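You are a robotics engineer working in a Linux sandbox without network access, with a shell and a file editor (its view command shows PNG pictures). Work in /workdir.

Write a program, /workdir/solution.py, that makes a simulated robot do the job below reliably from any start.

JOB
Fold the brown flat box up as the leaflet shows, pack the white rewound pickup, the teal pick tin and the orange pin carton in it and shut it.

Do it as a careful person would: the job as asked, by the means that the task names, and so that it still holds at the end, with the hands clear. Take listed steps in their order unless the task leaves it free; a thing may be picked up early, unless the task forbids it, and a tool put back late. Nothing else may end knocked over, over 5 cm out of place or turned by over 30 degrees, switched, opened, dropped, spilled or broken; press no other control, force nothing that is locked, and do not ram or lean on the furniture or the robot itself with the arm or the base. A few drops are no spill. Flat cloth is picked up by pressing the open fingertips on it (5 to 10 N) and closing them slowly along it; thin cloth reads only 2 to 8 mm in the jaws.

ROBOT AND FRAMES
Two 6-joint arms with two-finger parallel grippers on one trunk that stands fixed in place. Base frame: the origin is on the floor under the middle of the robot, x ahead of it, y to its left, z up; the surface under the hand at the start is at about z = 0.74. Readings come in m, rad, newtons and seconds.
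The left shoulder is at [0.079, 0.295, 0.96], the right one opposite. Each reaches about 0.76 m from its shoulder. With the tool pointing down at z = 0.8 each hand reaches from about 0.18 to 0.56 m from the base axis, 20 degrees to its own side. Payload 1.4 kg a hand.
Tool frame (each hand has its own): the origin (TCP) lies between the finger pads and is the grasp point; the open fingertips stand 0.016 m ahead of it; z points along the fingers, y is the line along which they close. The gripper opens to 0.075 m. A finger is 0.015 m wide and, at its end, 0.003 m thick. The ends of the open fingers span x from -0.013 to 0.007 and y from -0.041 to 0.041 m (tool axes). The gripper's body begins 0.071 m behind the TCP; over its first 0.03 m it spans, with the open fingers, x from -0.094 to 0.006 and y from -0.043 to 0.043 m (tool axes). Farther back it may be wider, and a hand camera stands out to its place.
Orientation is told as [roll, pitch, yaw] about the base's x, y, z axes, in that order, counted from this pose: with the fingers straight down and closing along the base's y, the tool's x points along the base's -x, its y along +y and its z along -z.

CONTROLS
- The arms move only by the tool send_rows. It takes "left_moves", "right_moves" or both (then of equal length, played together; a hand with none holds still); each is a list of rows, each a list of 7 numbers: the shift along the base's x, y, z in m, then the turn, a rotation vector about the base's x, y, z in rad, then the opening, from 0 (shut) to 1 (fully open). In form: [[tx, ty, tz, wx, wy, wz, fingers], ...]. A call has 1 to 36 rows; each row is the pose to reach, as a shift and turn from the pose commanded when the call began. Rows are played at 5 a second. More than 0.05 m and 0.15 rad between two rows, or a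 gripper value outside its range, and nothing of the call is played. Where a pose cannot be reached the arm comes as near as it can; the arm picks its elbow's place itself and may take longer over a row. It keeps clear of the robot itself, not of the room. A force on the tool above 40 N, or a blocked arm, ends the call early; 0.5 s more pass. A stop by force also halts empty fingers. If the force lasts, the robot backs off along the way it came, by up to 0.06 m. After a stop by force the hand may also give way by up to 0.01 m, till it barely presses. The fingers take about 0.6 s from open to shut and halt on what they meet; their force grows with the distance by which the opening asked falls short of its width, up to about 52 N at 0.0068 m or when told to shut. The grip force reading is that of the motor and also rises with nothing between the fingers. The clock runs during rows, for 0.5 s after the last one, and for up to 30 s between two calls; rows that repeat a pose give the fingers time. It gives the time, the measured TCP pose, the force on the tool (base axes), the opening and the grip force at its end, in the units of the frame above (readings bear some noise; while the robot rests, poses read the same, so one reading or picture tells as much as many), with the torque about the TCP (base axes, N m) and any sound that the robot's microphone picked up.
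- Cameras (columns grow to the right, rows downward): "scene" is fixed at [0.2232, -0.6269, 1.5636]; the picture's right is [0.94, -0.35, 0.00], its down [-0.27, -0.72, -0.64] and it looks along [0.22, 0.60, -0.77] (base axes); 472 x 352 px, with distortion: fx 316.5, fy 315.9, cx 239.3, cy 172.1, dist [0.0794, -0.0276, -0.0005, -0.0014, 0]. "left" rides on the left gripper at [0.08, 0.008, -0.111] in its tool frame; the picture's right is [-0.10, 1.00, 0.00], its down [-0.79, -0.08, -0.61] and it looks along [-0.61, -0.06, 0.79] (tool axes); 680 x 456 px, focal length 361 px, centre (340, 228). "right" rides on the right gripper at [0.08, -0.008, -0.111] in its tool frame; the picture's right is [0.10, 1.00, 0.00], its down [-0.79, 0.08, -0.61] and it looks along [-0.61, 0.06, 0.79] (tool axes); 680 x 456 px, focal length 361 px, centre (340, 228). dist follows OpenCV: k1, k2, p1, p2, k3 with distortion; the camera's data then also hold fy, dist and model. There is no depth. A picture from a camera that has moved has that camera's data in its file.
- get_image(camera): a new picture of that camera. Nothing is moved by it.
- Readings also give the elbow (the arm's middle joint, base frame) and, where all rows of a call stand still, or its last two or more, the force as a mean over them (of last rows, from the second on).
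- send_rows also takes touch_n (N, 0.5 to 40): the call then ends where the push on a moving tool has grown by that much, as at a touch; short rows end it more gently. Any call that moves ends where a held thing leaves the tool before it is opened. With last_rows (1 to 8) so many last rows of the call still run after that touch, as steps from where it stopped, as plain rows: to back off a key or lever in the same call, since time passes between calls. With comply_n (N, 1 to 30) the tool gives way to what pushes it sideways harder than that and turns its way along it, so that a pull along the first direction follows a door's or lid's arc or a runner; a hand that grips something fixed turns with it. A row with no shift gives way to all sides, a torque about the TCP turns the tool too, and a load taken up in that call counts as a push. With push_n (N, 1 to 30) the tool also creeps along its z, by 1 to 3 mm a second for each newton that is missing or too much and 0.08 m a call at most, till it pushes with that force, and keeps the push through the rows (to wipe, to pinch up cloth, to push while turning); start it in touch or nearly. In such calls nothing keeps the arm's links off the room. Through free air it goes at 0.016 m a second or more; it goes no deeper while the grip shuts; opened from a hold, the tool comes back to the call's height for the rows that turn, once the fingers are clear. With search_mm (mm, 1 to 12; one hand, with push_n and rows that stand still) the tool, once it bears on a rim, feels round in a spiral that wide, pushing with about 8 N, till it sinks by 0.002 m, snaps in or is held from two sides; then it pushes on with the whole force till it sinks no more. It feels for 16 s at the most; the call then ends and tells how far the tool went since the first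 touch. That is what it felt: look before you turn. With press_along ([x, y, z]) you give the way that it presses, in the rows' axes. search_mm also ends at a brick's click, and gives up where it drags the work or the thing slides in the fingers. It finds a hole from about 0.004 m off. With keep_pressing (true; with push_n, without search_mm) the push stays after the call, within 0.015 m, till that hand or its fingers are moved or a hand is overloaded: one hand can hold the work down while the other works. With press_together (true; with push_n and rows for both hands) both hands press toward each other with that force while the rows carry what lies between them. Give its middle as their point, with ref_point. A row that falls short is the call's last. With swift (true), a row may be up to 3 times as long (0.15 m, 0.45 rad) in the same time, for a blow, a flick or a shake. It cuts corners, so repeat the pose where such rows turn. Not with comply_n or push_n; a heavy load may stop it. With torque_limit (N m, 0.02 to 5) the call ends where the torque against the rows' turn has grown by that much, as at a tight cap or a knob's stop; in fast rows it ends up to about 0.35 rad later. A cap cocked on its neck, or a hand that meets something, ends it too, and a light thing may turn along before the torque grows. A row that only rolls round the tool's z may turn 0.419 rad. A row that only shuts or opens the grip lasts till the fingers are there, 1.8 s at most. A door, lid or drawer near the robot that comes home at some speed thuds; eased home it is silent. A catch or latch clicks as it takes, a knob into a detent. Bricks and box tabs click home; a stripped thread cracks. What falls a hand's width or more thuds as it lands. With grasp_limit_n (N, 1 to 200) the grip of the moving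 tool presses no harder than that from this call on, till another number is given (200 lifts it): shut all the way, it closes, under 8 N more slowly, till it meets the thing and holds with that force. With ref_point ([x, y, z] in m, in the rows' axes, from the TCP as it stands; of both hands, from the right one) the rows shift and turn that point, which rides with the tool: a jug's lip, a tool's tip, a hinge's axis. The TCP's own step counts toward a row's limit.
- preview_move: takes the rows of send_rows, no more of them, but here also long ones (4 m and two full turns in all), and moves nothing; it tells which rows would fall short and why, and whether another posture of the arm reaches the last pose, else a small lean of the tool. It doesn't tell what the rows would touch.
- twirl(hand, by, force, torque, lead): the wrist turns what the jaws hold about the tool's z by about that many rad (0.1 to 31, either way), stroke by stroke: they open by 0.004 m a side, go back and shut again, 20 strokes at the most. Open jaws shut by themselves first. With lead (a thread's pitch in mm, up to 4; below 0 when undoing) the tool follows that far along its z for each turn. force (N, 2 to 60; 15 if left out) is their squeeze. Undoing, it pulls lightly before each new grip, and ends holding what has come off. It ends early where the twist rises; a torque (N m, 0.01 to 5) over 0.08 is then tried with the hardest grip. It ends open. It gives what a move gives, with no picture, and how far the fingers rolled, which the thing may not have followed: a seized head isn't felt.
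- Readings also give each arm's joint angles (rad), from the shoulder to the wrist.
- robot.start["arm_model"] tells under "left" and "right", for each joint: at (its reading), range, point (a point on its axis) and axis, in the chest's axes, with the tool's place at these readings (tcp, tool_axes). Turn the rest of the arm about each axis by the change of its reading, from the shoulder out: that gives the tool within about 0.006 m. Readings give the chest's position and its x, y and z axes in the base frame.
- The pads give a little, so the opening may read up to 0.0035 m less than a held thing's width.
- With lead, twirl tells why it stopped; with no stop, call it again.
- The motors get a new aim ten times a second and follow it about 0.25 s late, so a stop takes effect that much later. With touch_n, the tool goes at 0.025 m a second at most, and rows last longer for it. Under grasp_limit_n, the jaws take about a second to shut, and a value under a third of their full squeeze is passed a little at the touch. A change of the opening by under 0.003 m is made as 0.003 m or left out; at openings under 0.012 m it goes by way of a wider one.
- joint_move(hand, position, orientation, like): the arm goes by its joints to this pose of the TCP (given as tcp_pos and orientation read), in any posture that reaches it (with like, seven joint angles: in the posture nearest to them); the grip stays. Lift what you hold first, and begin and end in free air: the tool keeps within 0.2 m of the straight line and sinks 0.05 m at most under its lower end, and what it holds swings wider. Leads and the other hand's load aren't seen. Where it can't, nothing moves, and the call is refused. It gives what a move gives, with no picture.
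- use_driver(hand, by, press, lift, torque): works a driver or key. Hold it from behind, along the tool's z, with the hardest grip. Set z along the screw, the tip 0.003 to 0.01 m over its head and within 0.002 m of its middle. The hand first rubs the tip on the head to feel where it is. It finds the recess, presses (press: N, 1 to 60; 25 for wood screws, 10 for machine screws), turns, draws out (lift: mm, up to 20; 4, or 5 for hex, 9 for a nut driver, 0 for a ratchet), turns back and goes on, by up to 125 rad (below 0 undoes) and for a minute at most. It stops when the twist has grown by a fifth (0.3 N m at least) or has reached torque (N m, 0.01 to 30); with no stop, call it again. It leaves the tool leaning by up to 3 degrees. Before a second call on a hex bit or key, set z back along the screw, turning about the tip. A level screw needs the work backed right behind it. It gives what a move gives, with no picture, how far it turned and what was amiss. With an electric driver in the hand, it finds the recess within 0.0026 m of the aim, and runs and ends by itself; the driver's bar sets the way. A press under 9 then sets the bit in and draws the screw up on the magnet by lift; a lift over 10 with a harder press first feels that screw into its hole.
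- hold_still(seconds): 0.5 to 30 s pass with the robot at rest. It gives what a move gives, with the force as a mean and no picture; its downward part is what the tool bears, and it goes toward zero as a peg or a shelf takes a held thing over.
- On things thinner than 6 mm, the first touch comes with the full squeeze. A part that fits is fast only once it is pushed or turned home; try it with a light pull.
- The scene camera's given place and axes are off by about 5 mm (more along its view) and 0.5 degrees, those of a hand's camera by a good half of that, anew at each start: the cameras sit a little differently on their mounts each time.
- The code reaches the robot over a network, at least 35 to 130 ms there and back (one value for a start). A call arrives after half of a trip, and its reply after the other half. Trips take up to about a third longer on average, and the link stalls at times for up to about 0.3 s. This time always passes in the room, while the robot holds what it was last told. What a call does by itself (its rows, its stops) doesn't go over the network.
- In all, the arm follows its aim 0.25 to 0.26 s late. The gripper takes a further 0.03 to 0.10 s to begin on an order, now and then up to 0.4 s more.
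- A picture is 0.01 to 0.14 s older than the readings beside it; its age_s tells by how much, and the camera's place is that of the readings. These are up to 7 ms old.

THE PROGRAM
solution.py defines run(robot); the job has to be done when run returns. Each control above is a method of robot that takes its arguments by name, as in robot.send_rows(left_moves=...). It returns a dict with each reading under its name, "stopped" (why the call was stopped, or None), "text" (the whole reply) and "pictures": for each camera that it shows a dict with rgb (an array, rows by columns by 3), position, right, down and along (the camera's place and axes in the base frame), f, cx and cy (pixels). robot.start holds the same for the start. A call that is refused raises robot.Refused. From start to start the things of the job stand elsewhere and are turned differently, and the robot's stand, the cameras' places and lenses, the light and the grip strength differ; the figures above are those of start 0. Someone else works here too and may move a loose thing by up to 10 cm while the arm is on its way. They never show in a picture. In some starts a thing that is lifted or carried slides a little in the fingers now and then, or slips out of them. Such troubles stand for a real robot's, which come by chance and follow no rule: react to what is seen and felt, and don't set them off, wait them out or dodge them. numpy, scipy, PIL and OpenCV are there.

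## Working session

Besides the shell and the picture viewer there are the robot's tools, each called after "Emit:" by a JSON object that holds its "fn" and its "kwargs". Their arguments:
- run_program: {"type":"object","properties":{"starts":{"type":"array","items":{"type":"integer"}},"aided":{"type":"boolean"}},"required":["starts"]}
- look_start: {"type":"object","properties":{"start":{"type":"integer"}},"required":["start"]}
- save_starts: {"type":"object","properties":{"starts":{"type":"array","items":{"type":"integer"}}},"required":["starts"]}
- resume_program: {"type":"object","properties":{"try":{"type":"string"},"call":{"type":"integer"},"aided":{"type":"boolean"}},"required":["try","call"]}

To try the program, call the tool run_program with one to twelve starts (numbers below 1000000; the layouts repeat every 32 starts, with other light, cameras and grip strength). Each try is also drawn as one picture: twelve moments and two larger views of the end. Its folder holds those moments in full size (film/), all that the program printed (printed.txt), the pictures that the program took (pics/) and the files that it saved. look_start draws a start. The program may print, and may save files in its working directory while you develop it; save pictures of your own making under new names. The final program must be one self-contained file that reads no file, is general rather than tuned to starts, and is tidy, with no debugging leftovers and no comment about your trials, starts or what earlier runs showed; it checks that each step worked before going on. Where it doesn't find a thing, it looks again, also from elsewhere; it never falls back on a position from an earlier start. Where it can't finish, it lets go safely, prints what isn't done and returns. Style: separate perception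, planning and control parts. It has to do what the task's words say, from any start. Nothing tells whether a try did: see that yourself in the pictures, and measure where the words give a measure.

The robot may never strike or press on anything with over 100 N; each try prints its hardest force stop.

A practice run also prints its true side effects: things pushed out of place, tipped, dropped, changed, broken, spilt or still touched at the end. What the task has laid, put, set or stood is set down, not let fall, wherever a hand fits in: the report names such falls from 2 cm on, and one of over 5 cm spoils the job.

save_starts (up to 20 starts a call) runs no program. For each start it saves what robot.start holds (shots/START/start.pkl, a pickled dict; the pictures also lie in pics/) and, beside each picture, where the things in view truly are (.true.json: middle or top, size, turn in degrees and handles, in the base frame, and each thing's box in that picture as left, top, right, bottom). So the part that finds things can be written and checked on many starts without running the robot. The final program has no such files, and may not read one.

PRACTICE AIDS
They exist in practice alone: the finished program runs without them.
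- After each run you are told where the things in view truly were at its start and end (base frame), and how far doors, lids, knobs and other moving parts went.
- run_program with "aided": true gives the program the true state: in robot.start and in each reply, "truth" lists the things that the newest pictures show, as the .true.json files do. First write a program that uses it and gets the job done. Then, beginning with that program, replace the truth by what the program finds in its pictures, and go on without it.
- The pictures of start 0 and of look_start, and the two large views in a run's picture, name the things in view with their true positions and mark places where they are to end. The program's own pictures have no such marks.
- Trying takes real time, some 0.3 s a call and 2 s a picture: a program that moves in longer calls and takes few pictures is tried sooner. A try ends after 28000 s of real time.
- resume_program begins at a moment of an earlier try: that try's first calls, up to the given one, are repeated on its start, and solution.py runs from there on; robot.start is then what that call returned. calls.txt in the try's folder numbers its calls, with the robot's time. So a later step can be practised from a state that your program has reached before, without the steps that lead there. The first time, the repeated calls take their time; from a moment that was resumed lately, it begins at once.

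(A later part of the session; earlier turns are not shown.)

```bash
cd /workdir/dev; cat p0_geo.py p1_vis.py
```

```text
"""Folds a flat mailer box, packs three small things in it and shuts it."""
import re

import cv2
import numpy as np
from scipy.ndimage import map_coordinates
from scipy.optimize import least_squares
from scipy.spatial.transform import Rotation

# ============================================================================
# Geometry: poses, the box, the hand and the arm
# ============================================================================

MM = 0.001
DEG = np.pi / 180
TABLE_Z = 0.74
CARD = 3 * MM
X, Y, Z = np.eye(3)
TOOL_DOWN = np.diag([-1.0, 1.0, -1.0])
HANDS = ("left", "right")


def turn(vector):
    """The matrix of a rotation vector."""
    return cv2.Rodrigues(np.asarray(vector, float).reshape(3, 1))[0]


def turn_vector(matrix):
    return Rotation.from_matrix(matrix).as_rotvec()


def pose(position=(0, 0, 0), rotation=None):
    result = np.eye(4)
    result[:3, 3] = position
    if rotation is not None:
        result[:3, :3] = rotation
    return result


def inverse(frame):
    return pose(-frame[:3, :3].T @ frame[:3, 3], frame[:3, :3].T)


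def apply(frame, points):
    return np.asarray(points, float) @ frame[:3, :3].T + frame[:3, 3]


def about(point, vector):
    """The motion that turns by a rotation vector about a point."""
    rotation = turn(vector)
    return pose(np.asarray(point) - rotation @ point, rotation)


def blend(first, second, share):
    swing = turn_vector(second[:3, :3] @ first[:3, :3].T)
    return pose(first[:3, 3] + share * (second[:3, 3] - first[:3, 3]), turn(share * swing) @ first[:3, :3])


def on_table(x, y, yaw):
    return pose((x, y, TABLE_Z), turn(yaw * Z))


def yaw_of(frame):
    return np.arctan2(frame[1, 0], frame[0, 0])


def wrap(angle, period=2 * np.pi):
    return (angle + period / 2) % period - period / 2


def unit(vector):
    return vector / np.linalg.norm(vector, axis=-1, keepdims=True)


class Panel:
    """One stiff piece of the blank, in the flat blank's frame (mm).

    The frame lies on the table under the middle of the box's floor: x runs to
    the right along the long walls and y toward the lid.
    """

    def __init__(self, parent, hinge, axis, outline, creases):
        self.parent = parent
        self.hinge = np.array([*hinge, 1.5]) * MM
        self.axis = np.array(axis, float)
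        self.outline = np.array(outline, float) * MM
        self.creases = creases


def make_panels():
    def both_halves(half):
        return half + [(-x, y) for x, y in half[::-1]]

    panels = {
        "floor": Panel(None, (0, 0), X, both_halves([(96.5, -56.6), (96.5, 56.6)]), (0, 1, 2, 3)),
        "front": Panel("floor", (0, -56.6), -X, both_halves([(98, -99.7), (98, -56.6)]), (1, 3)),
        "top": Panel("front", (0, -99.7), -X, both_halves([(94, -106.5), (94.3, -99.7)]), (1, 3)),
        "inner": Panel("top", (0, -106.5), -X, both_halves(
            [(36, -147.7), (38, -150.7), (69, -150.7), (71, -147.7), (91, -147.7), (94, -106.5)]), (5,)),
        "back": Panel("floor", (0, 56.6), X, both_halves([(96.5, 56.6), (96.5, 99.8)]), (1, 3)),
        "lid": Panel("back", (0, 99.8), X, both_halves([(92, 99.8), (92, 202.6)]), (0, 1, 2, 3)),
        "flap": Panel("lid", (0, 202.6), X, both_halves([(88, 202.6), (76, 238.2)]), (3,)),
    }
    for name, s in (("right", 1), ("left", -1)):
        def sided(outline, s=s):
            return [(s * x, y) for x, y in outline]

        panels[name + " side"] = Panel("floor", (s * 96.5, 0), -s * Y, sided(
            [(96.5, -53), (139.9, -53), (139.9, 53), (96.5, 53)]), (0, 2, 3))
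        panels[name + " front ear"] = Panel(name + " side", (0, -53), -X, sided(
            [(100, -53), (100, -109.1), (128.1, -109.1), (138, -89.4), (138, -53)]), (4,))
        panels[name + " back ear"] = Panel(name + " side", (0, 53), X, sided(
            [(99.6, 53), (99.6, 104.1), (128.1, 104.1), (138, 84.1), (138, 53)]), (4,))
        panels[name + " wing"] = Panel("lid", (s * 92, 0), -s * Y, sided(
            [(92, 107.9), (100.5, 109.6), (109.7, 116.1), (119.1, 129.2), (127.5, 145.4), (127.5, 183.1),
             (92, 196.8)]), (6,))
    return panels


PANELS = make_panels()
SLOTS = [np.array([(s * 35, -52.5), (s * 72, -52.5), (s * 72, -47.1), (s * 35, -47.1)]) * MM for s in (1, -1)]


def panel_frames(angles):
    """For each panel, the motion from its place in the flat blank to its folded place."""
    frames = {}
    for name, panel in PANELS.items():
        fold = about(panel.hinge, panel.axis * angles.get(name, 0.0))
        frames[name] = frames[panel.parent] @ fold if panel.parent else fold
    return frames


def finger_edges(width=0.0):
    """Points along the long edges of both fingers, in the tool's frame."""
    z = np.arange(16.0, -50.0, -1.0)
    slanted = np.interp(z, [-50, -45, -35, -20, 0, 16], [-98, -75, -52, -36, -17, -4])
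    thickness = np.interp(z, [-60, -30, -10, 0, 16], [27, 14, 7, 5, 2.5])
    return np.concatenate([np.c_[x, side * (y * MM + width / 2) / MM, z] * MM for side in (-1, 1)
                           for x in (slanted, 0 * z + 7) for y in (0 * z, thickness)])


def within(outline, points):
    """Which points lie inside a convex outline."""
    hull = cv2.convexHull(np.float32(outline / MM))[:, 0] * MM
    sides, offsets = np.roll(hull, -1, 0) - hull, points[:, None, :2] - hull
    return (sides[:, 0] * offsets[..., 1] - sides[:, 1] * offsets[..., 0] >= 0).all(1)


def outer_gap(name, frame, points):
    """The least distance of the points over a panel from its outer face."""
    local = apply(inverse(frame), points)
    over = within(PANELS[name].outline, local)
    return -local[over, 2].max() if over.any() else np.inf


class Chain:
    """Forward and inverse kinematics of one arm, as its motors reckon them."""

    JOINTS = [0, 1, 3, 4, 5, 6]

    def __init__(self, start, hand):
        model = start["arm_model"][hand]
        chest = np.array(start["chest position"])
        self.home = np.array(model["at"])[self.JOINTS]
        self.limits = np.array(model["range"])[self.JOINTS]
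        self.points = np.array(model["point"])[self.JOINTS] + chest
        self.axes = unit(np.array(model["axis"])[self.JOINTS])
        self.tool = pose(np.array(model["tcp"]) + chest,
                         Rotation.from_matrix(np.array(model["tool_axes"]).T).as_matrix())

    def links(self, joints):
        """The tool's pose and a point and the direction of each joint's axis."""
        frame, points, axes = np.eye(4), [], []
        for point, axis, change in zip(self.points, self.axes, joints - self.home):
            points.append(apply(frame, point))
            axes.append(frame[:3, :3] @ axis)
            frame = frame @ about(point, axis * change)
        return frame @ self.tool, np.array(points), np.array(axes)

    def forward(self, joints):
        return self.links(joints)[0]

    def solve(self, goal, joints):
        """The joint angles nearest to the goal, and by how much they miss it."""
        for _ in range(30):
            tool, points, axes = self.links(joints)
            error = np.r_[goal[:3, 3] - tool[:3, 3], 0.2 * turn_vector(goal[:3, :3] @ tool[:3, :3].T)]
            if np.abs(error).max() < 2e-5:
                break
            jacobian = np.vstack([np.cross(axes, tool[:3, 3] - points).T, 0.2 * axes.T])
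            step = np.linalg.solve(jacobian.T @ jacobian + 1e-5 * np.eye(6), jacobian.T @ error)
            joints = np.clip(joints + step * min(1.0, 0.4 / np.abs(step).max()), *self.limits.T)
        return joints, np.linalg.norm(error)

    def margin(self, joints):
        return np.minimum(joints - self.limits[:, 0], self.limits[:, 1] - joints).min()


from p0_geo import *  # DEV
# ============================================================================
# Perception
# ============================================================================


class Shot:
    """A picture with its camera's pose in the base frame."""

    def __init__(self, picture, hand=None, joints=None):
        self.hand, self.joints = hand, joints
        axes = np.array([picture["right"], picture["down"], picture["along"]], float).T
        self.told = pose(picture["position"], Rotation.from_matrix(axes).as_matrix())
        self.camera = self.told
        self.focal = np.array([picture["f"], picture.get("fy", picture["f"])])
        self.centre = np.array([picture["cx"], picture["cy"]]) - 0.5
        self.distortion = picture.get("dist")
        self.rgb = cv2.GaussianBlur(np.asarray(picture["rgb"], np.float32), (0, 0), 0.7)
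        self.light = self.rgb.mean(-1)
        logs = np.log(self.rgb + 4)
        self.warmth = logs[..., 0] - logs[..., 2]
        self.green = logs[..., 1] - (logs[..., 0] + logs[..., 2]) / 2

    def pixels(self, points):
        """Pixels of points given in the camera's frame."""
        flat = points[..., :2] / np.maximum(points[..., 2:], 0.01)
        if self.distortion is not None:
            k1, k2, p1, p2, k3 = self.distortion
            a, b = np.clip(flat[..., 0], -1.1, 1.1), np.clip(flat[..., 1], -1.1, 1.1)
            r2 = a * a + b * b
            gain = 1 + k1 * r2 + k2 * r2 ** 2 + k3 * r2 ** 3
            flat = np.stack([a * gain + 2 * p1 * a * b + p2 * (r2 + 2 * a * a),
                             b * gain + p1 * (r2 + 2 * b * b) + 2 * p2 * a * b], -1)
        return flat * self.focal + self.centre

    def project(self, points):
        return self.pixels(apply(inverse(self.camera), points))

    def inside(self, pixels, border=1):
        height, width = self.light.shape
        return ((pixels[..., 0] >= border) & (pixels[..., 0] <= width - 1 - border)
                & (pixels[..., 1] >= border) & (pixels[..., 1] <= height - 1 - border))

    def card_evidence(self):
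        """+1 where the picture shows card, -1 where it shows something else, 0 where the robot may hide it."""
        card = (self.warmth > 0.3) & (self.warmth < 0.95) & (self.green > 0.0) & (self.green < 0.25)
        return np.where(self.light < 55, 0.0, np.where(card, 1.0, -1.0)).astype(np.float32)


def sample(image, pixels):
    return map_coordinates(image, [pixels[..., 1], pixels[..., 0]], order=1, cval=0.0)


def blank_template(cell, size):
    """The flat blank as +1 with a rim of -1, seen from above."""
    mask = np.zeros((size, size), np.uint8)
    for panel in PANELS.values():
        cv2.fillPoly(mask, [np.round((panel.outline / cell + size // 2) * 16).astype(np.int32)], 1, shift=4)
    width = 2 * int(round(0.016 / cell)) + 1
    kernel = cv2.getStructuringElement(cv2.MORPH_ELLIPSE, (width, width))
    rim = cv2.dilate(mask, kernel) - mask
    core = cv2.erode(mask, kernel)
    return mask - 0.6 * core.astype(np.float32) - rim


def search_blank(shots, centre, reach, yaws, cell=0.004):
    """The flat blank's pose by a template search on the table's plane, and the share of it that agrees."""
    size = 2 * int(0.28 / cell) + 1
    steps = np.arange(-int(reach / cell) - size // 2, int(reach / cell) + size // 2 + 1) * cell
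    xs, ys = np.meshgrid(centre[0] + steps, centre[1] + steps)
    ground = np.stack([xs, ys, np.full_like(xs, TABLE_Z + CARD)], -1)
    evidence = sum(sample(shot.card_evidence(), shot.project(ground)) for shot in shots)
    evidence = np.clip(evidence, -1, 1).astype(np.float32)
    template = blank_template(cell, size).astype(np.float32)
    best = (-np.inf, None)
    for yaw in yaws:
        warp = cv2.getRotationMatrix2D((size // 2, size // 2), -yaw / DEG, 1.0)
        scores = cv2.matchTemplate(evidence, cv2.warpAffine(template, warp, (size, size)), cv2.TM_CCORR)
        row, column = np.unravel_index(scores.argmax(), scores.shape)
        if scores[row, column] > best[0]:
            place = row + size // 2, column + size // 2
            best = (scores[row, column], on_table(xs[place], ys[place], yaw))
    return best[1], best[0] / np.abs(template).sum()


def rim_points(step=4 * MM):
    """Points along every panel's rim: the panel, the point and the outward direction."""
    names, points, normals = [], [], []
    loops = [(name, panel.outline, 1) for name, panel in PANELS.items()] + [("floor", slot, -1) for slot in SLOTS]
    for name, loop, way in loops:
        ends = np.roll(loop, -1, 0)
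        way *= np.sign(np.sum(loop[:, 0] * ends[:, 1] - loop[:, 1] * ends[:, 0]))
        for a, b in zip(loop, ends):
            length = np.linalg.norm(b - a)
            count = int((length - 4 * MM) / step)
            along = (b - a) / length
            for distance in 2 * MM + (np.arange(count) + 0.5) / max(count, 1) * (length - 4 * MM):
                names.append(name)
                points.append([*(a + distance * along), CARD / 2])
                normals.append([way * along[1], -way * along[0], 0])
    return np.array(names), np.array(points), np.array(normals)


RIM_NAMES, RIM_POINTS, RIM_NORMALS = rim_points()


def fold_points(frames, names, points):
    result = np.empty_like(points)
    for name in set(names):
        chosen = names == name
        result[chosen] = apply(frames[name], points[chosen])
    return result


def draw_box(shot, view, frames):
    """The box's silhouette, where view is the box's pose in the camera's frame."""
    mask = np.zeros(shot.light.shape, np.uint8)

    def corners(name, loop, height):
        points = apply(view @ frames[name], np.c_[loop, np.full(len(loop), height)])
        return np.round(np.clip(shot.pixels(points), -4000, 4000) * 16).astype(np.int32)

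    for name, panel in PANELS.items():
        low, high = corners(name, panel.outline, 0.0), corners(name, panel.outline, CARD)
        for face in (low, high):
            cv2.fillPoly(mask, [face], 1, shift=4)
        for i in range(len(low)):
            cv2.fillConvexPoly(mask, np.array([low[i - 1], low[i], high[i], high[i - 1]]), 1, shift=4)
        if name == "floor":
            for slot in SLOTS:
                cv2.fillPoly(mask, [corners(name, slot, CARD)], 0, shift=4)
    return mask


class Matches:
    """Where a picture shows the card's border near the silhouette of the box as believed."""

    def __init__(self, shot, view, angles, span, skip=()):
        frames = panel_frames(angles)

        def pixels(points):
            return shot.pixels(apply(view, fold_points(frames, RIM_NAMES, points)))

        middle = pixels(RIM_POINTS)
        along = unit(pixels(RIM_POINTS + 1e-4 * np.cross(Z, RIM_NORMALS)) - middle + 1e-9)
        normal = np.c_[along[:, 1], -along[:, 0]]
        normal *= np.sign(np.sum(normal * (pixels(RIM_POINTS + 1e-4 * RIM_NORMALS) - middle), 1))[:, None]
        face = np.sign(np.sum(normal * (pixels(RIM_POINTS + 1e-4 * Z) - middle), 1))
        points = RIM_POINTS + face[:, None] * Z * CARD / 2
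        here = pixels(points)
        steps = np.arange(-span - 3, span + 3.01, 0.5)
        lines = here[:, None] + normal[:, None] * steps[:, None]
        depth = apply(view, fold_points(frames, RIM_NAMES, points))[:, 2]
        free = sample(draw_box(shot, view, frames).astype(np.float32), here + 2.5 * normal) < 0.1
        usable = free & shot.inside(lines).all(1) & (depth > 0.04) & ~np.isin(RIM_NAMES, skip)

        warmth, light = sample(shot.warmth, lines), sample(shot.light, lines)
        drop = warmth[:, :-6] - warmth[:, 6:]
        lit = np.minimum(light[:, :-6], light[:, 6:]) > 42
        weight = np.exp(-0.5 * (steps[3:-3] / (1.2 * span)) ** 2)
        index = np.clip((drop * lit * weight).argmax(1), 1, drop.shape[1] - 2)
        rows = np.arange(len(index))
        found = usable & lit[rows, index] & (drop[rows, index] > 0.15) & (warmth[rows, index] < 1.1)
        tint = sample(shot.rgb[..., 0] - shot.rgb[..., 2], lines)
        window = np.clip(index[:, None] + 3 + np.arange(-4, 5), 0, len(steps) - 1)
        fall = np.maximum(-np.diff(np.take_along_axis(tint, window, 1), axis=1), 0) ** 2 + 1e-9
        offset = steps[index + 3] + (fall @ (np.arange(-3.5, 4) * 0.5)) / fall.sum(1)

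        self.shot = shot
        self.expected = RIM_NAMES[usable & (light[:, len(steps) // 2] > 42)]
        self.names, self.points, self.normal = RIM_NAMES[found], points[found], normal[found]
        self.target = (here + normal * offset[:, None])[found]

    def errors(self, view, angles):
        points = fold_points(panel_frames(angles), self.names, self.points)
        return np.sum((self.shot.pixels(apply(view, points)) - self.target) * self.normal, 1)


def nudged(frame, change):
    """A frame turned and shifted in its own axes."""
    return frame @ pose(change[3:6], turn(change[:3]))


class BoxFit:
    """The box's pose and fold angles, fitted to its silhouette in one picture.

    spread holds the uncertainty of the turn and the shift in the box's axes; loose maps the folds that
    may have moved to their uncertainty.
    """

    def __init__(self, shot, box, angles, spread, loose=None, spans=(14, 9, 6, 4, 3), skip=()):
        loose = loose or {}
        scale = np.r_[spread, list(loose.values())]
        view = inverse(shot.camera) @ box

        def state(x):
            change = x * scale
            bent = {name: angles.get(name, 0.0) + step for name, step in zip(loose, change[6:])}
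            return nudged(view, change), {**angles, **bent}

        x = np.zeros(len(scale))
        for span in spans:
            matches = Matches(shot, *state(x), span, skip)
            soft = span / 6

            def residuals(x):
                errors = matches.errors(*state(x)) / soft
                return np.r_[np.sign(errors) * np.sqrt(np.log1p(errors ** 2)) * 0.7, x]

            solution = least_squares(residuals, x, max_nfev=15)
            x = solution.x
        self.shot = shot
        self.view, self.angles = state(x)
        self.box = shot.camera @ self.view
        self.information = (solution.jac.T @ solution.jac / np.outer(scale, scale))[:6, :6]
        self.agreeing = matches.names[np.abs(matches.errors(self.view, self.angles)) < 1.2]
        self.expected = matches.expected
        self.count = len(self.agreeing)
        self.share = self.count / max(len(self.expected), 1)
```

```bash
cd /workdir/dev; cat p2_ctl.py h.py
```

```text
from p1_vis import *  # DEV
# ============================================================================
# Control
# ============================================================================

OPENING = 75 * MM
TIP = np.array([1.5, 0, 16]) * MM
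LET_GO = "left the tool"


class GiveUp(Exception):
    """The job can't go on."""


class Arm:
    """One arm: what it was told, what it reads, and how its true pose differs from that."""

    WRIST_SAG = 0.012
    STIFFNESS = np.array([300.0, 200.0, 200.0, 17.0, 13.3, 11.5])
    FRICTION = np.array([1.0, 1.0, 0.8, 0.07, 0.03, 0.05])

    def __init__(self, start, hand):
        self.hand = hand
        self.chain = Chain(start, hand)
        self.offsets = np.zeros(6)
        self.mount = np.zeros(6)
        self.grip = min(1.0, start[hand + "_width"] / OPENING)
        self.update(start)
        self.told = self.read
        self.aim, self.effort = self.read, np.zeros(3)

    def update(self, reply):
        orientation = Rotation.from_euler("xyz", reply[self.hand + "_orientation"]).as_matrix()
        self.read = pose(reply[self.hand + "_tcp_pos"], orientation @ TOOL_DOWN)
        self.joints = self.chain.solve(self.read, np.array(reply[self.hand + "_joint angles"])[Chain.JOINTS])[0]
        self.width = reply[self.hand + "_width"]
        self.force = np.array(reply[self.hand + "_force"])

    def bend(self, joints, offsets=None):
        """By how much the true joint angles exceed the read ones."""
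        tool, points, axes = self.chain.links(joints)
        weight = apply(tool, [-0.04, 0, -0.13])
        sag = np.zeros(6)
        sag[3] = self.WRIST_SAG * axes[3] @ np.cross(weight - points[3], -12 * Z)
        return (self.offsets if offsets is None else offsets) + sag

    def true_tool(self, joints, offsets=None):
        return self.chain.forward(joints + self.bend(joints, offsets))

    def true_camera(self, shot, offsets=None, mount=None):
        on_tool = inverse(self.chain.forward(shot.joints)) @ shot.told
        return nudged(self.true_tool(shot.joints, offsets) @ on_tool, self.mount if mount is None else mount)

    @property
    def tool(self):
        """Where the tool truly is."""
        return self.true_tool(self.joints)

    @property
    def way(self):
        """The waypoint that it was last given."""
        return Way(self.aim, self.grip * OPENING, self.effort)

    def levers(self, joints):
        """The torque in each joint for a force at the fingertips."""
        tool, points, axes = self.chain.links(joints)
        return np.cross(axes, apply(tool, TIP) - points)

    @property
    def push(self):
        """The force with which the fingertips push, judged by how far the joints trail their aims."""
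        torques = (self.chain.solve(self.told, self.joints)[0] - self.joints) * self.STIFFNESS
        return np.linalg.lstsq(self.levers(self.joints) / self.FRICTION[:, None], torques / self.FRICTION, None)[0]

    def order_for(self, goal, effort, joints):
        """The pose to tell so that the tool pushes with an effort at a true pose.

        Also gives the joint angles there, and by how much the arm falls short of it.
        """
        bend = self.bend(joints)
        true, miss = self.chain.solve(goal, joints + bend)
        joints = true - self.bend(true - bend)
        told = joints + self.levers(joints) @ effort / self.STIFFNESS
        return self.chain.forward(told), joints, miss + max(0.0, -self.chain.margin(told)) * 0.2


class Rig:
    """The two arms and the cameras."""

    def __init__(self, robot):
        self.robot = robot
        self.arms = {hand: Arm(robot.start, hand) for hand in HANDS}
        self.reply = robot.start
        self.heard = []

    def take(self, reply):
        self.reply = reply
        for arm in self.arms.values():
            arm.update(reply)
        self.heard += [line for line in reply["text"].splitlines() if "sound" in line or "click" in line]

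    def shot_of(self, camera, picture):
        if camera not in self.arms:
            return Shot(picture)
        shot = Shot(picture, camera, self.arms[camera].joints)
        shot.camera = self.arms[camera].true_camera(shot)
        return shot

    def look(self, camera):
        return self.shot_of(camera, self.robot.get_image(camera=camera)["pictures"][camera])

    def wait(self, seconds=0.5):
        self.take(self.robot.hold_still(seconds=seconds))

    def move(self, step=0.03, swing=0.12, rest=0, limits=None, retries=3, **paths):
        """Takes the hands through lists of waypoints, in step with each other. Gives why it was stopped, or None.

        Card that slides out of the jaws stops a call too; the move then goes on, up to so many retries.
        """
        now = {hand: self.arms[hand].way for hand in paths}
        pushing = {hand: [arm.way] for hand, arm in self.arms.items() if arm.effort.any()}
        rows = {hand: [] for hand in paths}
        for index in range(max(map(len, paths.values()))):
            goals = {hand: path[index].after(now[hand]) if index < len(path) else now[hand]
                     for hand, path in paths.items()}
            count = max(now[hand].rows_to(goals[hand], step, swing) for hand in paths)
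            for hand in paths:
                rows[hand] += [now[hand].toward(goals[hand], k / count) for k in range(1, count + 1)]
            now = goals
        rows = {hand: ways + ways[-1:] * rest for hand, ways in rows.items()}
        orders = {hand: self.orders(hand, ways) for hand, ways in rows.items()}
        for first in range(0, len(next(iter(orders.values()))), 36):
            stopped, row = self.send({hand: order[first:first + 36] for hand, order in orders.items()}, limits or {})
            if stopped and LET_GO in stopped and retries:
                print("   resumed", first + row)  # DEV
                left_over = {hand: ways[first + row:] for hand, ways in rows.items()}
                return self.move(step, swing, 0, limits, retries - 1, **{**pushing, **left_over})
            if stopped:
                return stopped
        return None

    def orders(self, hand, ways):
        arm, joints, result = self.arms[hand], self.arms[hand].joints, []
        for way in ways:
            order, joints, miss = arm.order_for(way.pose, way.effort, joints)
            if miss > 0.004:
                raise GiveUp(f"the {hand} arm can't reach {np.round(way.pose[:3, 3], 3)}")
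            result.append((order, way))
        return result

    def send(self, orders, limits):
        moves = {}
        for hand, order in orders.items():
            told = self.arms[hand].told
            moves[hand + "_moves"] = [[*map(float, goal[:3, 3] - told[:3, 3]),
                                       *map(float, turn_vector(goal[:3, :3] @ told[:3, :3].T)),
                                       float(np.clip(way.width / OPENING, 0, 1))] for goal, way in order]
        reply = self.robot.send_rows(**moves, **limits)
        self.take(reply)
        stopped = reply["stopped"]
        named = re.search(r"row (\d+)", stopped or "")
        for hand, order in orders.items():
            arm = self.arms[hand]
            row = min(int(named[1]), len(order)) - 1 if named else len(order) - 1
            arm.told, way = order[row]
            arm.aim, arm.grip, arm.effort = way.pose, way.width / OPENING, way.effort
        if stopped:
            for arm in self.arms.values():
                arm.told, arm.aim, arm.effort = arm.read, arm.tool, np.zeros(3)
        return stopped, row


class Way:
    """A waypoint: the tool's true pose, its opening and the force that it pushes with. None keeps a value."""

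    def __init__(self, pose=None, width=None, effort=(0.0, 0.0, 0.0)):
        self.pose, self.width, self.effort = pose, width, np.array(effort, float)

    def after(self, last):
        return Way(last.pose if self.pose is None else self.pose, last.width if self.width is None else self.width,
                   self.effort)

    def toward(self, goal, share):
        return Way(blend(self.pose, goal.pose, share), self.width + share * (goal.width - self.width),
                   self.effort + share * (goal.effort - self.effort))

    def rows_to(self, goal, step, swing):
        force = np.linalg.norm(goal.effort - self.effort)
        shift = np.linalg.norm(goal.pose[:3, 3] - self.pose[:3, 3])
        angle = np.linalg.norm(turn_vector(goal.pose[:3, :3] @ self.pose[:3, :3].T))
        return int(np.ceil(max(1, shift / step + force / 15, force / 4, angle / swing + force / 8,
                               abs(goal.width - self.width) / (0.35 * OPENING)) - 1e-3))


def hand_pose(tip, yaw=0.0, lean=(0.0, 0.0), finger=0.0):
    """The tool's pose with a fingertip at a point.

    The hand is turned by yaw, and then its top leans over by the vector lean (rad) about that fingertip.
    finger is the tip's place along the closing line.
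    """
    rotation = turn(np.cross(Z, [*lean, 0.0])) @ turn(yaw * Z) @ TOOL_DOWN
    return pose(np.asarray(tip) - rotation @ (TIP + finger * Y), rotation)


def calibrate(rig, fits):
    """Fits both arms' joint offsets and camera mounts to views of the blank, and gives the blank's pose."""
    guess = fits[0].box
    start = np.array([*guess[:2, 3], yaw_of(guess)])
    prior = np.r_[[0.015, 0.015, 0.03, 0.06, 0.06, 0.06], [0.005] * 3, [0.0025] * 3]
    slack = np.diag(np.r_[[0.003] * 3, [0.0007] * 3] ** 2)
    weights = [np.linalg.cholesky(np.linalg.inv(np.linalg.inv(fit.information) + slack)).T for fit in fits]

    def split(x):
        return {hand: x[12 * i:12 * i + 12] * prior for i, hand in enumerate(HANDS)}, on_table(*(start + 0.02 * x[24:]))

    def residuals(x):
        errors, box = split(x)
        result = [x[:24]]
        for fit, weight in zip(fits, weights):
            error = errors[fit.shot.hand]
            seen = rig.arms[fit.shot.hand].true_camera(fit.shot, error[:6], error[6:]) @ fit.view
            gap = inverse(box) @ seen
            result.append(weight @ np.r_[turn_vector(gap[:3, :3]), gap[:3, 3]])
        return np.concatenate(result)

    solution = least_squares(residuals, np.zeros(27), loss="soft_l1", f_scale=2.0, max_nfev=20)
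    errors, box = split(solution.x)
    for hand, error in errors.items():
        arm = rig.arms[hand]
        arm.offsets, arm.mount = error[:6], error[6:]
        arm.aim = arm.true_tool(arm.chain.solve(arm.told, arm.joints)[0])
    return box, np.abs(solution.fun[24:]).reshape(-1, 6).max(1)


"""experiment harness"""
from p2_ctl import *
import pickle,os,time
np.set_printoptions(precision=1,suppress=True,linewidth=220)
SIGN={'left':1,'right':-1}
class Log:
    def __init__(s,robot): s.r=robot; s.start=robot.start; s.Refused=robot.Refused; s.log=[('start',{},robot.start)]; s.n=0; s.truth={}; s.eat(robot.start)
    def eat(s,o):
        s.fresh={t['name'].replace('brown flat box','').strip():t for t in o.get('truth') or []}; s.truth.update(s.fresh)
    def __getattr__(s,n):
        def f(**k):
            o=getattr(s.r,n)(**k); s.log.append((n,k,o)); s.n+=1; s.eat(o); return o
        return f
    def save(s): pickle.dump(s.log,open('log.pkl','wb'))
SHORT={'left side':'LS','right side':'RS','left front ear':'lfe','right front ear':'rfe','left back ear':'lbe','right back ear':'rbe','front wall':'FW','wall top':'top','inner wall':'IW','back wall':'BW','lid':'lid','lid flap':'flap','left lid wing':'lw','right lid wing':'rw'}
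HIDE=set()
def ck(rig,name,**extra):
    pickle.dump(dict(n=rig.robot.n,arms=rig.arms,extra=extra),open(f'ck_{name}.pkl','wb')); print(f'CK {name} call {rig.robot.n}')
def restore(robot,run,name):
    d=pickle.load(open(f'/workdir/runs/{run}/ck_{name}.pkl','rb')); rig=Rig.__new__(Rig); rig.robot=robot; rig.arms=d['arms']; rig.heard=[]; rig.reply=robot.start; robot.n=d['n']
    for a in rig.arms.values():
        if not hasattr(a,'effort'): a.effort=np.zeros(3); a.aim=a.true_tool(a.chain.solve(a.told,a.joints)[0])
    return rig,d['extra']
def rep(rig,B,tag='',hands=HANDS):
    f=rig.robot.fresh; s=f'[{rig.robot.n}] {tag}: '+' '.join(f"{v}={f[k]['now']:.0f}" for k,v in SHORT.items() if k in f and abs(f[k]['now'])>.5 and v not in HIDE)
    if '' in f: b=f['']; s+=f" box{(np.array(b['centre'])*1000).round().astype(int).tolist()} {b['yaw']:.0f} t{b['tilt']}"
    for h in hands:
        a=rig.arms[h]; s+=f" |{h[0]} tip{(apply(inverse(B)@a.tool,TIP)*1000).round(1).tolist()} P{(a.push@B[:3,:3]).round(1).tolist()} w{a.width*1000:.0f}"
    if rig.reply['stopped']: s+=' STOP '+rig.reply['stopped']
    if rig.heard: s+=' '+str(rig.heard); rig.heard=[]
    print(s)
def park(h): return hand_pose((.27,SIGN[h]*.33,.96),-SIGN[h]*.3)
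def views(h,c):
    s=SIGN[h]
    return [hand_pose((c[0]-.03,c[1]+s*.10,.89),-s*.9,(0,s*.15)),hand_pose((c[0]-.07,c[1]+s*.03,.92),0),hand_pose((c[0]-.06,c[1]+s*.03,.87),-s*.3,(-.35,0)),hand_pose((c[0]-.04,c[1]-s*.04,.87),s*.7,(0,s*.3))]
def setup(robot):
    rig=Rig(robot); sh=[rig.shot_of(c,robot.start['pictures'][c]) for c in ('scene','left','right')]
    E,_=search_blank(sh,(.4,.03),.26,np.arange(0,360,5)*DEG,cell=.006)
    rig.move(left=[Way(park('left'),0)],right=[Way(park('right'),0)],step=.045); fits=[]
    for h in HANDS:
        for v in views(h,E[:2,3]):
            try: rig.move(**{h:[Way(v,0)]},step=.04,rest=1)
            except GiveUp as e: print(e); continue
            s=rig.look(h); E2,sc=search_blank([s],E[:2,3],.05,yaw_of(E)+np.arange(-12,13,2)*DEG)
            f=BoxFit(s,E2,{},np.r_[[.06]*3,[.02]*3],spans=(20,14,9,6,4,3)); fits.append(f)
        rig.move(**{h:[Way(park(h),0)]},step=.04)
    B,err=calibrate(rig,fits)
    print('fits',[(f.count,round(f.share,2)) for f in fits],err,B[:2,3]*1000,yaw_of(B)/DEG)
    for h in HANDS: print(rig.arms[h].offsets/DEG,rig.arms[h].mount*1000)
    return rig,B
def hp(B,tip,yaw=0,lean=(0,0),finger=0):
    """box frame, mm & degrees; yaw 0 = slanted edge toward lid"""
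    return B@hand_pose(np.array(tip)*MM,(yaw+90)*DEG,np.array(lean)*DEG,finger*MM)
def W(B,tip,yaw=0,lean=(0,0),f=(0,0,0),w=0,finger=0):
    return Way(hp(B,tip,yaw,lean,finger),None if w is None else w*MM,B[:3,:3]@np.array(f,float))
def main(go):
    def run(robot):
        robot=Log(robot)
        try: go(robot)
        except GiveUp as e: print('GIVEUP',e)
        finally: robot.save()
    return run
NAMES={'left side':'left side','right side':'right side','left front ear':'left front ear','right front ear':'right front ear','left back ear':'left back ear','right back ear':'right back ear','front':'front wall','top':'wall top','inner':'inner wall','back':'back wall','lid':'lid','flap':'lid flap','left wing':'left lid wing','right wing':'right lid wing'}
def true_angles(robot): return {k:robot.truth[v]['now']*DEG for k,v in NAMES.items() if v in robot.truth}
def refit(rig,h,B,angles,loose,spread=(.02,.02,.04,.005,.005,.002)):
    s=rig.look(h); f=BoxFit(s,B,{k:v*DEG for k,v in angles.items()},np.array(spread),{k:v*DEG for k,v in loose.items()},spans=(20,14,9,6,4,3))
    t=rig.robot.truth['']; Bn=on_table(*f.box[:2,3],yaw_of(f.box))
    print(f'  fit n{f.count} s{f.share:.2f}',(f.box[:3,3]*1000).round(1),round(yaw_of(f.box)/DEG,1),'true',t['centre'],t['yaw'],{k:round(f.angles[k]/DEG) for k in loose})
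    return Bn,f
def devjob(robot,run=None,name=None):
    import p4_run
    class J(p4_run.Job):
        def note(s,tag,*hands): rep(s.rig,s.box,tag,hands)
        def ck(s,name): ck(s.rig,name,B=s.box,state={k:v for k,v in s.__dict__.items() if k!='rig'})
    j=J(robot)
    if run:
        j.rig,e=restore(robot,run,name); j.__dict__.update(e.get('state',{})); j.box=e['B']
    return j

def truebox(robot):
    t=robot.truth['']; return on_table(t['centre'][0],t['centre'][1],t['yaw']*DEG)

FRONT_DONE={'left side':90,'right side':90,'left front ear':90,'right front ear':90,'left back ear':84,'right back ear':84,'front':89.5,'top':81,'inner':98}
```

```bash
cd /workdir/dev; cat p3_job.py
```

```text
from p2_ctl import *  # DEV
# ============================================================================
# Planning: hand paths in the box's frame, in mm, degrees and newtons
# ============================================================================

SIDE_OF = {"left": -1, "right": 1}
OTHER = {"left": "right", "right": "left"}
SHUT_FINGERS = finger_edges()
UPRIGHT = 91.0


def cos_sin(degrees):
    return np.cos(degrees * DEG), np.sin(degrees * DEG)


class Site:
    """The box's place, with an extra lean of the hand toward its shoulder for a longer reach."""

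    def __init__(self, box, ease=(0.0, 0.0)):
        self.box, self.ease = box, np.array(ease, float)

    def way(self, tip, heading=0.0, lean=(0.0, 0.0), effort=(0.0, 0.0, 0.0), width=0.0, finger=0.0, tilt=0.0):
        """A waypoint for a fingertip. At heading 0 the fingers' slanted edges face the lid.

        After its lean, the hand's top is tilted toward the box's front.
        """
        tip = np.array(tip) * MM
        hand = about(tip, tilt * DEG * X) @ hand_pose(tip, (heading + 90) * DEG, (self.ease + lean) * DEG, finger * MM)
        return Way(self.box @ hand, width * MM, self.box[:3, :3] @ np.array(effort, float))

    def tip_of(self, arm, finger=0.0):
        return apply(inverse(self.box) @ arm.tool, TIP + finger * MM * Y) / MM

    def against(self, name, angles, spot, heading=0.0, lean=(0.0, 0.0), push=0.0, gap=0.0):
        """The shut fingers on a panel's outer face, with their tips over a spot of the flat blank."""
        frame = panel_frames({key: angle * DEG for key, angle in angles.items()})[name]
        tip, inward = apply(frame, np.array([*spot, 0.0]) * MM) / MM, frame[:3, 2]
        fingers = apply(self.way(tip, heading, lean).pose, SHUT_FINGERS)
        shift = min(outer_gap(name, self.box @ frame, fingers) / MM, 0.0) - gap
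        return self.way(tip + shift * inward, heading, lean, push * inward)


def raised(way, height):
    return Way(pose(height * MM * Z) @ way.pose, way.width)


def steps(first, last, size):
    return np.linspace(first, last, int(round(abs(last - first) / size)) + 1)


class Hold:
    """One hand's shut fingers pressing the blank on the mat, leaning away from the other hand."""

    def __init__(self, site, hand, spot, force, heading=0.0, lean=20.0, forward=0.0, level=2.0):
        self.site, self.hand, self.spot, self.force, self.level = site, hand, spot, force, level
        self.heading, self.lean = heading, (SIDE_OF[hand] * lean, -forward)

    def over(self, height):
        return self.site.way((*self.spot, height), self.heading, self.lean)

    def down(self, counter=(0.0, 0.0)):
        return self.site.way((*self.spot, self.level), self.heading, self.lean, (*counter, -self.force))


class Flap:
    """A side or a wing that lies flat, to be folded up and over by one hand's shut fingers."""

    def __init__(self, site, side, hinge, depth, moment):
        self.site, self.depth, self.moment = site, depth, moment
        self.hinge, self.inward = np.array([side * hinge[0], hinge[1], 1.5]), -side * X

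    def way(self, ahead, up, lean=0.0, effort=(0.0, 0.0)):
        return self.site.way(self.hinge + ahead * self.inward + up * Z, 0.0, -lean * self.inward[:2],
                             effort[0] * self.inward + effort[1] * Z)

    def place_of(self, arm):
        offset = self.site.tip_of(arm) - self.hinge
        return offset @ self.inward, offset[2]

    def beside(self, up, down_force=0.0):
        return self.way(-self.depth - 8, up, 0, (0, -down_force))

    def slide_in(self, up, press):
        """Along the mat against the free edge."""
        return [self.beside(up, 3), self.way(-self.depth - 2, up, 0, (3, -4)),
                self.way(-self.depth + 3, up, 0, (press, -6))]

    def caught(self, start, angle, press):
        """The free edge sticks to the fingertips by friction and goes with them along its arc."""
        c, s = cos_sin(angle)
        lift = self.moment / self.depth * min(1.0, angle / 20)
        return self.way(start[0] + self.depth * (1 - c), start[1] + self.depth * s, 0,
                        (press * c + lift * s, lift * c - press * s))

    def on_edge(self, angle, press, share=1.0, lean=28.0, above_tip=8.0):
        """The free edge rests on the leaning fingers' face, pressed toward the hinge so that it doesn't slip."""
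        (c, s), (lean_c, lean_s) = cos_sin(angle), cos_sin(lean)
        half, lift = 2.5 + 0.16 * above_tip, share * self.moment / self.depth
        return self.way(-self.depth * c - 1.5 * s + above_tip * lean_s - half * lean_c,
                        self.depth * s - 1.5 * c - above_tip * lean_c - half * lean_s,
                        lean, (lift * s + press * c, lift * c - press * s))

    def on_face(self, angle, push=0.0):
        """The fingertips push on the outer face."""
        c, s = cos_sin(angle)
        lean, radius = np.interp(angle, [80, 110], [28, 10]), self.depth - 9
        stand_off = 1.5 + 2.5 * abs(cos_sin(angle + lean - 90)[0])
        return self.way(-radius * c - stand_off * s, radius * s - stand_off * c, lean, (push * s, push * c))

    def hook_and_turn(self):
        """From the end of the catch: let go, get under the edge that stays raised, and take it past upright."""
        push = 0.65 * self.moment / (self.depth - 9)
        return ([self.way(-self.depth - 7, 0.6 * self.depth), self.way(-self.depth - 10, 4, 28), self.on_edge(16, 0, 0)]
                + [self.on_edge(angle, np.interp(angle, [20, 65], [6, 0])) for angle in steps(20, 75, 7)]
                + [self.on_face(angle, push) for angle in steps(80, 130, 12)])

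    def let_back(self, peak):
        return [self.on_face(angle) for angle in steps(peak - 10, 70, 20)] + [self.way(-25, 75, 20)]


def ear_way(site, hand, stroke, angle, push=0.0):
    """The shut fingers low on a standing ear, leaning away from it so that they don't tilt the side.

    The wrist can't follow a front ear in one go, so that takes a first and a second stroke.
    """
    side, end = SIDE_OF[hand], stroke.split()[0]
    if end == "back":
        heading, lean = 0.0, (side * np.interp(angle, [60, 120], [24, -4]), 0.0)
    else:
        c, s = cos_sin(max(angle, 0))
        heading = -side * np.clip(angle, 0, 40) if stroke == "front first" else side * min(180 - angle, 130)
        slope = 20 if stroke == "front first" else np.interp(angle, [20, 50, 90], [30, 18, 14])
        lean = (side * slope * c, -slope * s)
    return site.against(f"{hand} {end} ear", {f"{hand} side": 88, f"{hand} {end} ear": angle},
                        (side * 108, 91 if end == "back" else -92), heading, lean, push)


class Front:
    """The front wall with its top and the inner wall, which are raised together and then rolled in."""

    HINGE, MOMENT, CATCH = -56.6, 330.0, -138.0

    def __init__(self, site, hand):
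        self.site, self.side = site, SIDE_OF[hand]

    def by_edge(self, x, y, z, lean=3.0, press=0.0, effort=(0.0, 0.0)):
        return self.site.way((self.side * x, y, z), -10 * self.side, (self.side * lean, 0), (-self.side * press, *effort))

    def beside(self, up, down_force=0.0):
        return self.by_edge(101, self.CATCH, up, effort=(0, -down_force))

    def slide_in(self, up, press):
        return [self.beside(up, 4), self.by_edge(94, self.CATCH, up, 3, 3, (0, -5)),
                self.by_edge(91, self.CATCH, up, 3, press, (0, -7))]

    def caught(self, start, angle, press, away=0.0):
        """The inner wall's side edge sticks to the fingers' upright face by friction."""
        c, s = cos_sin(angle)
        radius = self.HINGE - start[1] + 5
        lift = self.MOMENT / radius * min(1.0, angle / 15) * (press > 0)
        return self.by_edge(abs(start[0]) + away, self.HINGE + 5 - (radius - min(1.5, angle / 13)) * c,
                            start[2] + radius * s, 14, press, (lift * s, lift * c))

    def behind(self, y, z, effort=(0.0, 0.0), width=0.0):
        """The jaws across the wall, with the tip of the finger that is nearer to the lid at a point."""
        return self.site.way((self.side * 36, y, z), self.side * 90, (self.side * 20, 0), (0, *effort), width,
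                             -self.side * width / 2)

    def pushed_up(self, angle, push=0.0):
        c, s = cos_sin(angle)
        return self.behind(self.HINGE - 91 * c - 1.5 * s - 4.7, 91 * s - 1.5 * c - 12, (push * s, push * c))

    def rolled(self, roll, push, slack=None):
        """A fingertip on the inner wall's face. With slack, the other finger is that far from the front wall."""
        top = min(max(roll / 2, roll - 12), 90)
        frame = panel_frames({"front": 91 * DEG, "top": top * DEG, "inner": (roll - top) * DEG})["inner"]
        _, y, z = apply(frame, np.array([0, -139.5, 0]) * MM) / MM
        y -= 2.5 * np.clip((100 - roll) / 20, 0, 1)
        effort = push * frame[1:3, 2] * (np.clip((90 - roll) / 30, 0, 1), 1)
        return self.behind(y, z, effort, 0.0 if slack is None else max(0.0, y + 58.1 + slack))

    def astride(self, z, width, down_force=0.0):
        return self.behind(-53.2 + width / 2, z, (0, -down_force), width)


def clamp_way(site, hand, height, width, down_force=0.0):
    """The jaws across the finished front wall, near the hand's own end of it."""
    side = SIDE_OF[hand]
    return site.way((side * 62, -53.2, height), side * 90, (side * 28, 0), (0, 0, -down_force), width)


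def folded(name, point, **angles):
    """Where a point of the flat blank goes when the given folds are made."""
    return apply(panel_frames({key: angle * DEG for key, angle in angles.items()})[name], np.array(point) * MM) / MM


def backed_off(way, distance):
    return Way(way.pose @ pose(-distance * MM * Z), way.width, way.effort)


class Lid:
    """The back wall with the lid and its flap."""

    def __init__(self, site, hand):
        self.site, self.side = site, SIDE_OF[hand]

    def by_wing(self, angle, width, lift=0.0, out=0.0):
        """The jaws across a standing wing, which pivots in them while it is carried round the back wall's foot."""
        c, s = cos_sin(angle)
        return backed_off(self.site.way(folded("lid", (self.side * 88, 165, 17), back=angle), 0, (-self.side * 8, 0),
                                        (0, -lift * s, lift * c), width, tilt=20 + 0.4 * angle), out)

    def by_flap(self, back, lid, flap, width, out=0.0):
        """The jaws on the flap's faces, coming in aslant from the hand's side."""
        tip = folded("flap", (self.side * 42, 211, 1.5), back=back, lid=lid, flap=flap)
        return backed_off(self.site.way(tip, self.side * 90, (self.side * 40, 0), width=width,
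                                        tilt=back + lid + flap - 90), out)

    def rear_finger(self, tip, tilt, width, effort=(0.0, 0.0, 0.0)):
        return self.site.way((self.side * 12, *tip[1:]), self.side * 90, (self.side * 22, 0), effort, width,
                             -self.side * width / 2, tilt)

    def pushed_over(self, back, lid, flap, push=0.0, gap=0.0):
        """The rear finger behind the lid, with the flap between the open jaws."""
        slope = back + lid
        tilt = np.interp(slope, [45, 80, 115, 148], [22, 10, 10, -8])
        ridge, end = (folded(name, (0, y, 0), back=back, lid=lid, flap=flap) for name, y in (("lid", 202.6), ("flap", 238.2)))
        behind = np.array([0, *cos_sin(tilt)])
        tip = ridge - np.interp(slope, [100, 145], [16, 42]) * np.array([0, *cos_sin(max(slope, 90 + tilt))])
        tip += (max((end - tip) @ behind, 0.0) + gap) * behind
        c, s = cos_sin(slope)
        return self.rear_finger(tip, tilt, 75, (0, -push * s, push * c))

    def touched(self, arm):
        """The lid's angle and the spot on it, judged by the rear fingertip that rests there."""
        _, y, z = self.site.tip_of(arm, -self.side * arm.width / MM / 2) - folded("lid", (0, 99.8, 1.5), back=UPRIGHT)
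        radius = np.hypot(y, z)
        return np.arctan2(z, y) / DEG + 1.5 / radius / DEG - UPRIGHT, 99.8 + radius

    def pressed(self, spot, lid, tilt, width, effort=(0.0, 0.0)):
        """The rear fingertip on a spot of the lid."""
        return self.rear_finger(folded("lid", (0, spot, 0), back=UPRIGHT, lid=lid), tilt, width, (0, *effort))

    def tucking(self, spot, lid, flap, inward):
        """The rear fingertip holds the lid down while the front one pushes the flap toward the inside."""
        _, behind, above = (folded("flap", (0, 230.6, 0), back=UPRIGHT, lid=lid, flap=flap)
                            - folded("lid", (0, spot, 0), back=UPRIGHT, lid=lid))
        return self.pressed(spot, lid, -np.arctan2(above, -behind) / DEG, np.hypot(behind, above), (inward, -1.5))

    def lag(self, arm):
        """How far the hand is short of its aim toward the inside."""
        return (inverse(self.site.box)[:3, :3] @ (apply(arm.aim, TIP) - apply(arm.tool, TIP)))[1] / MM
```

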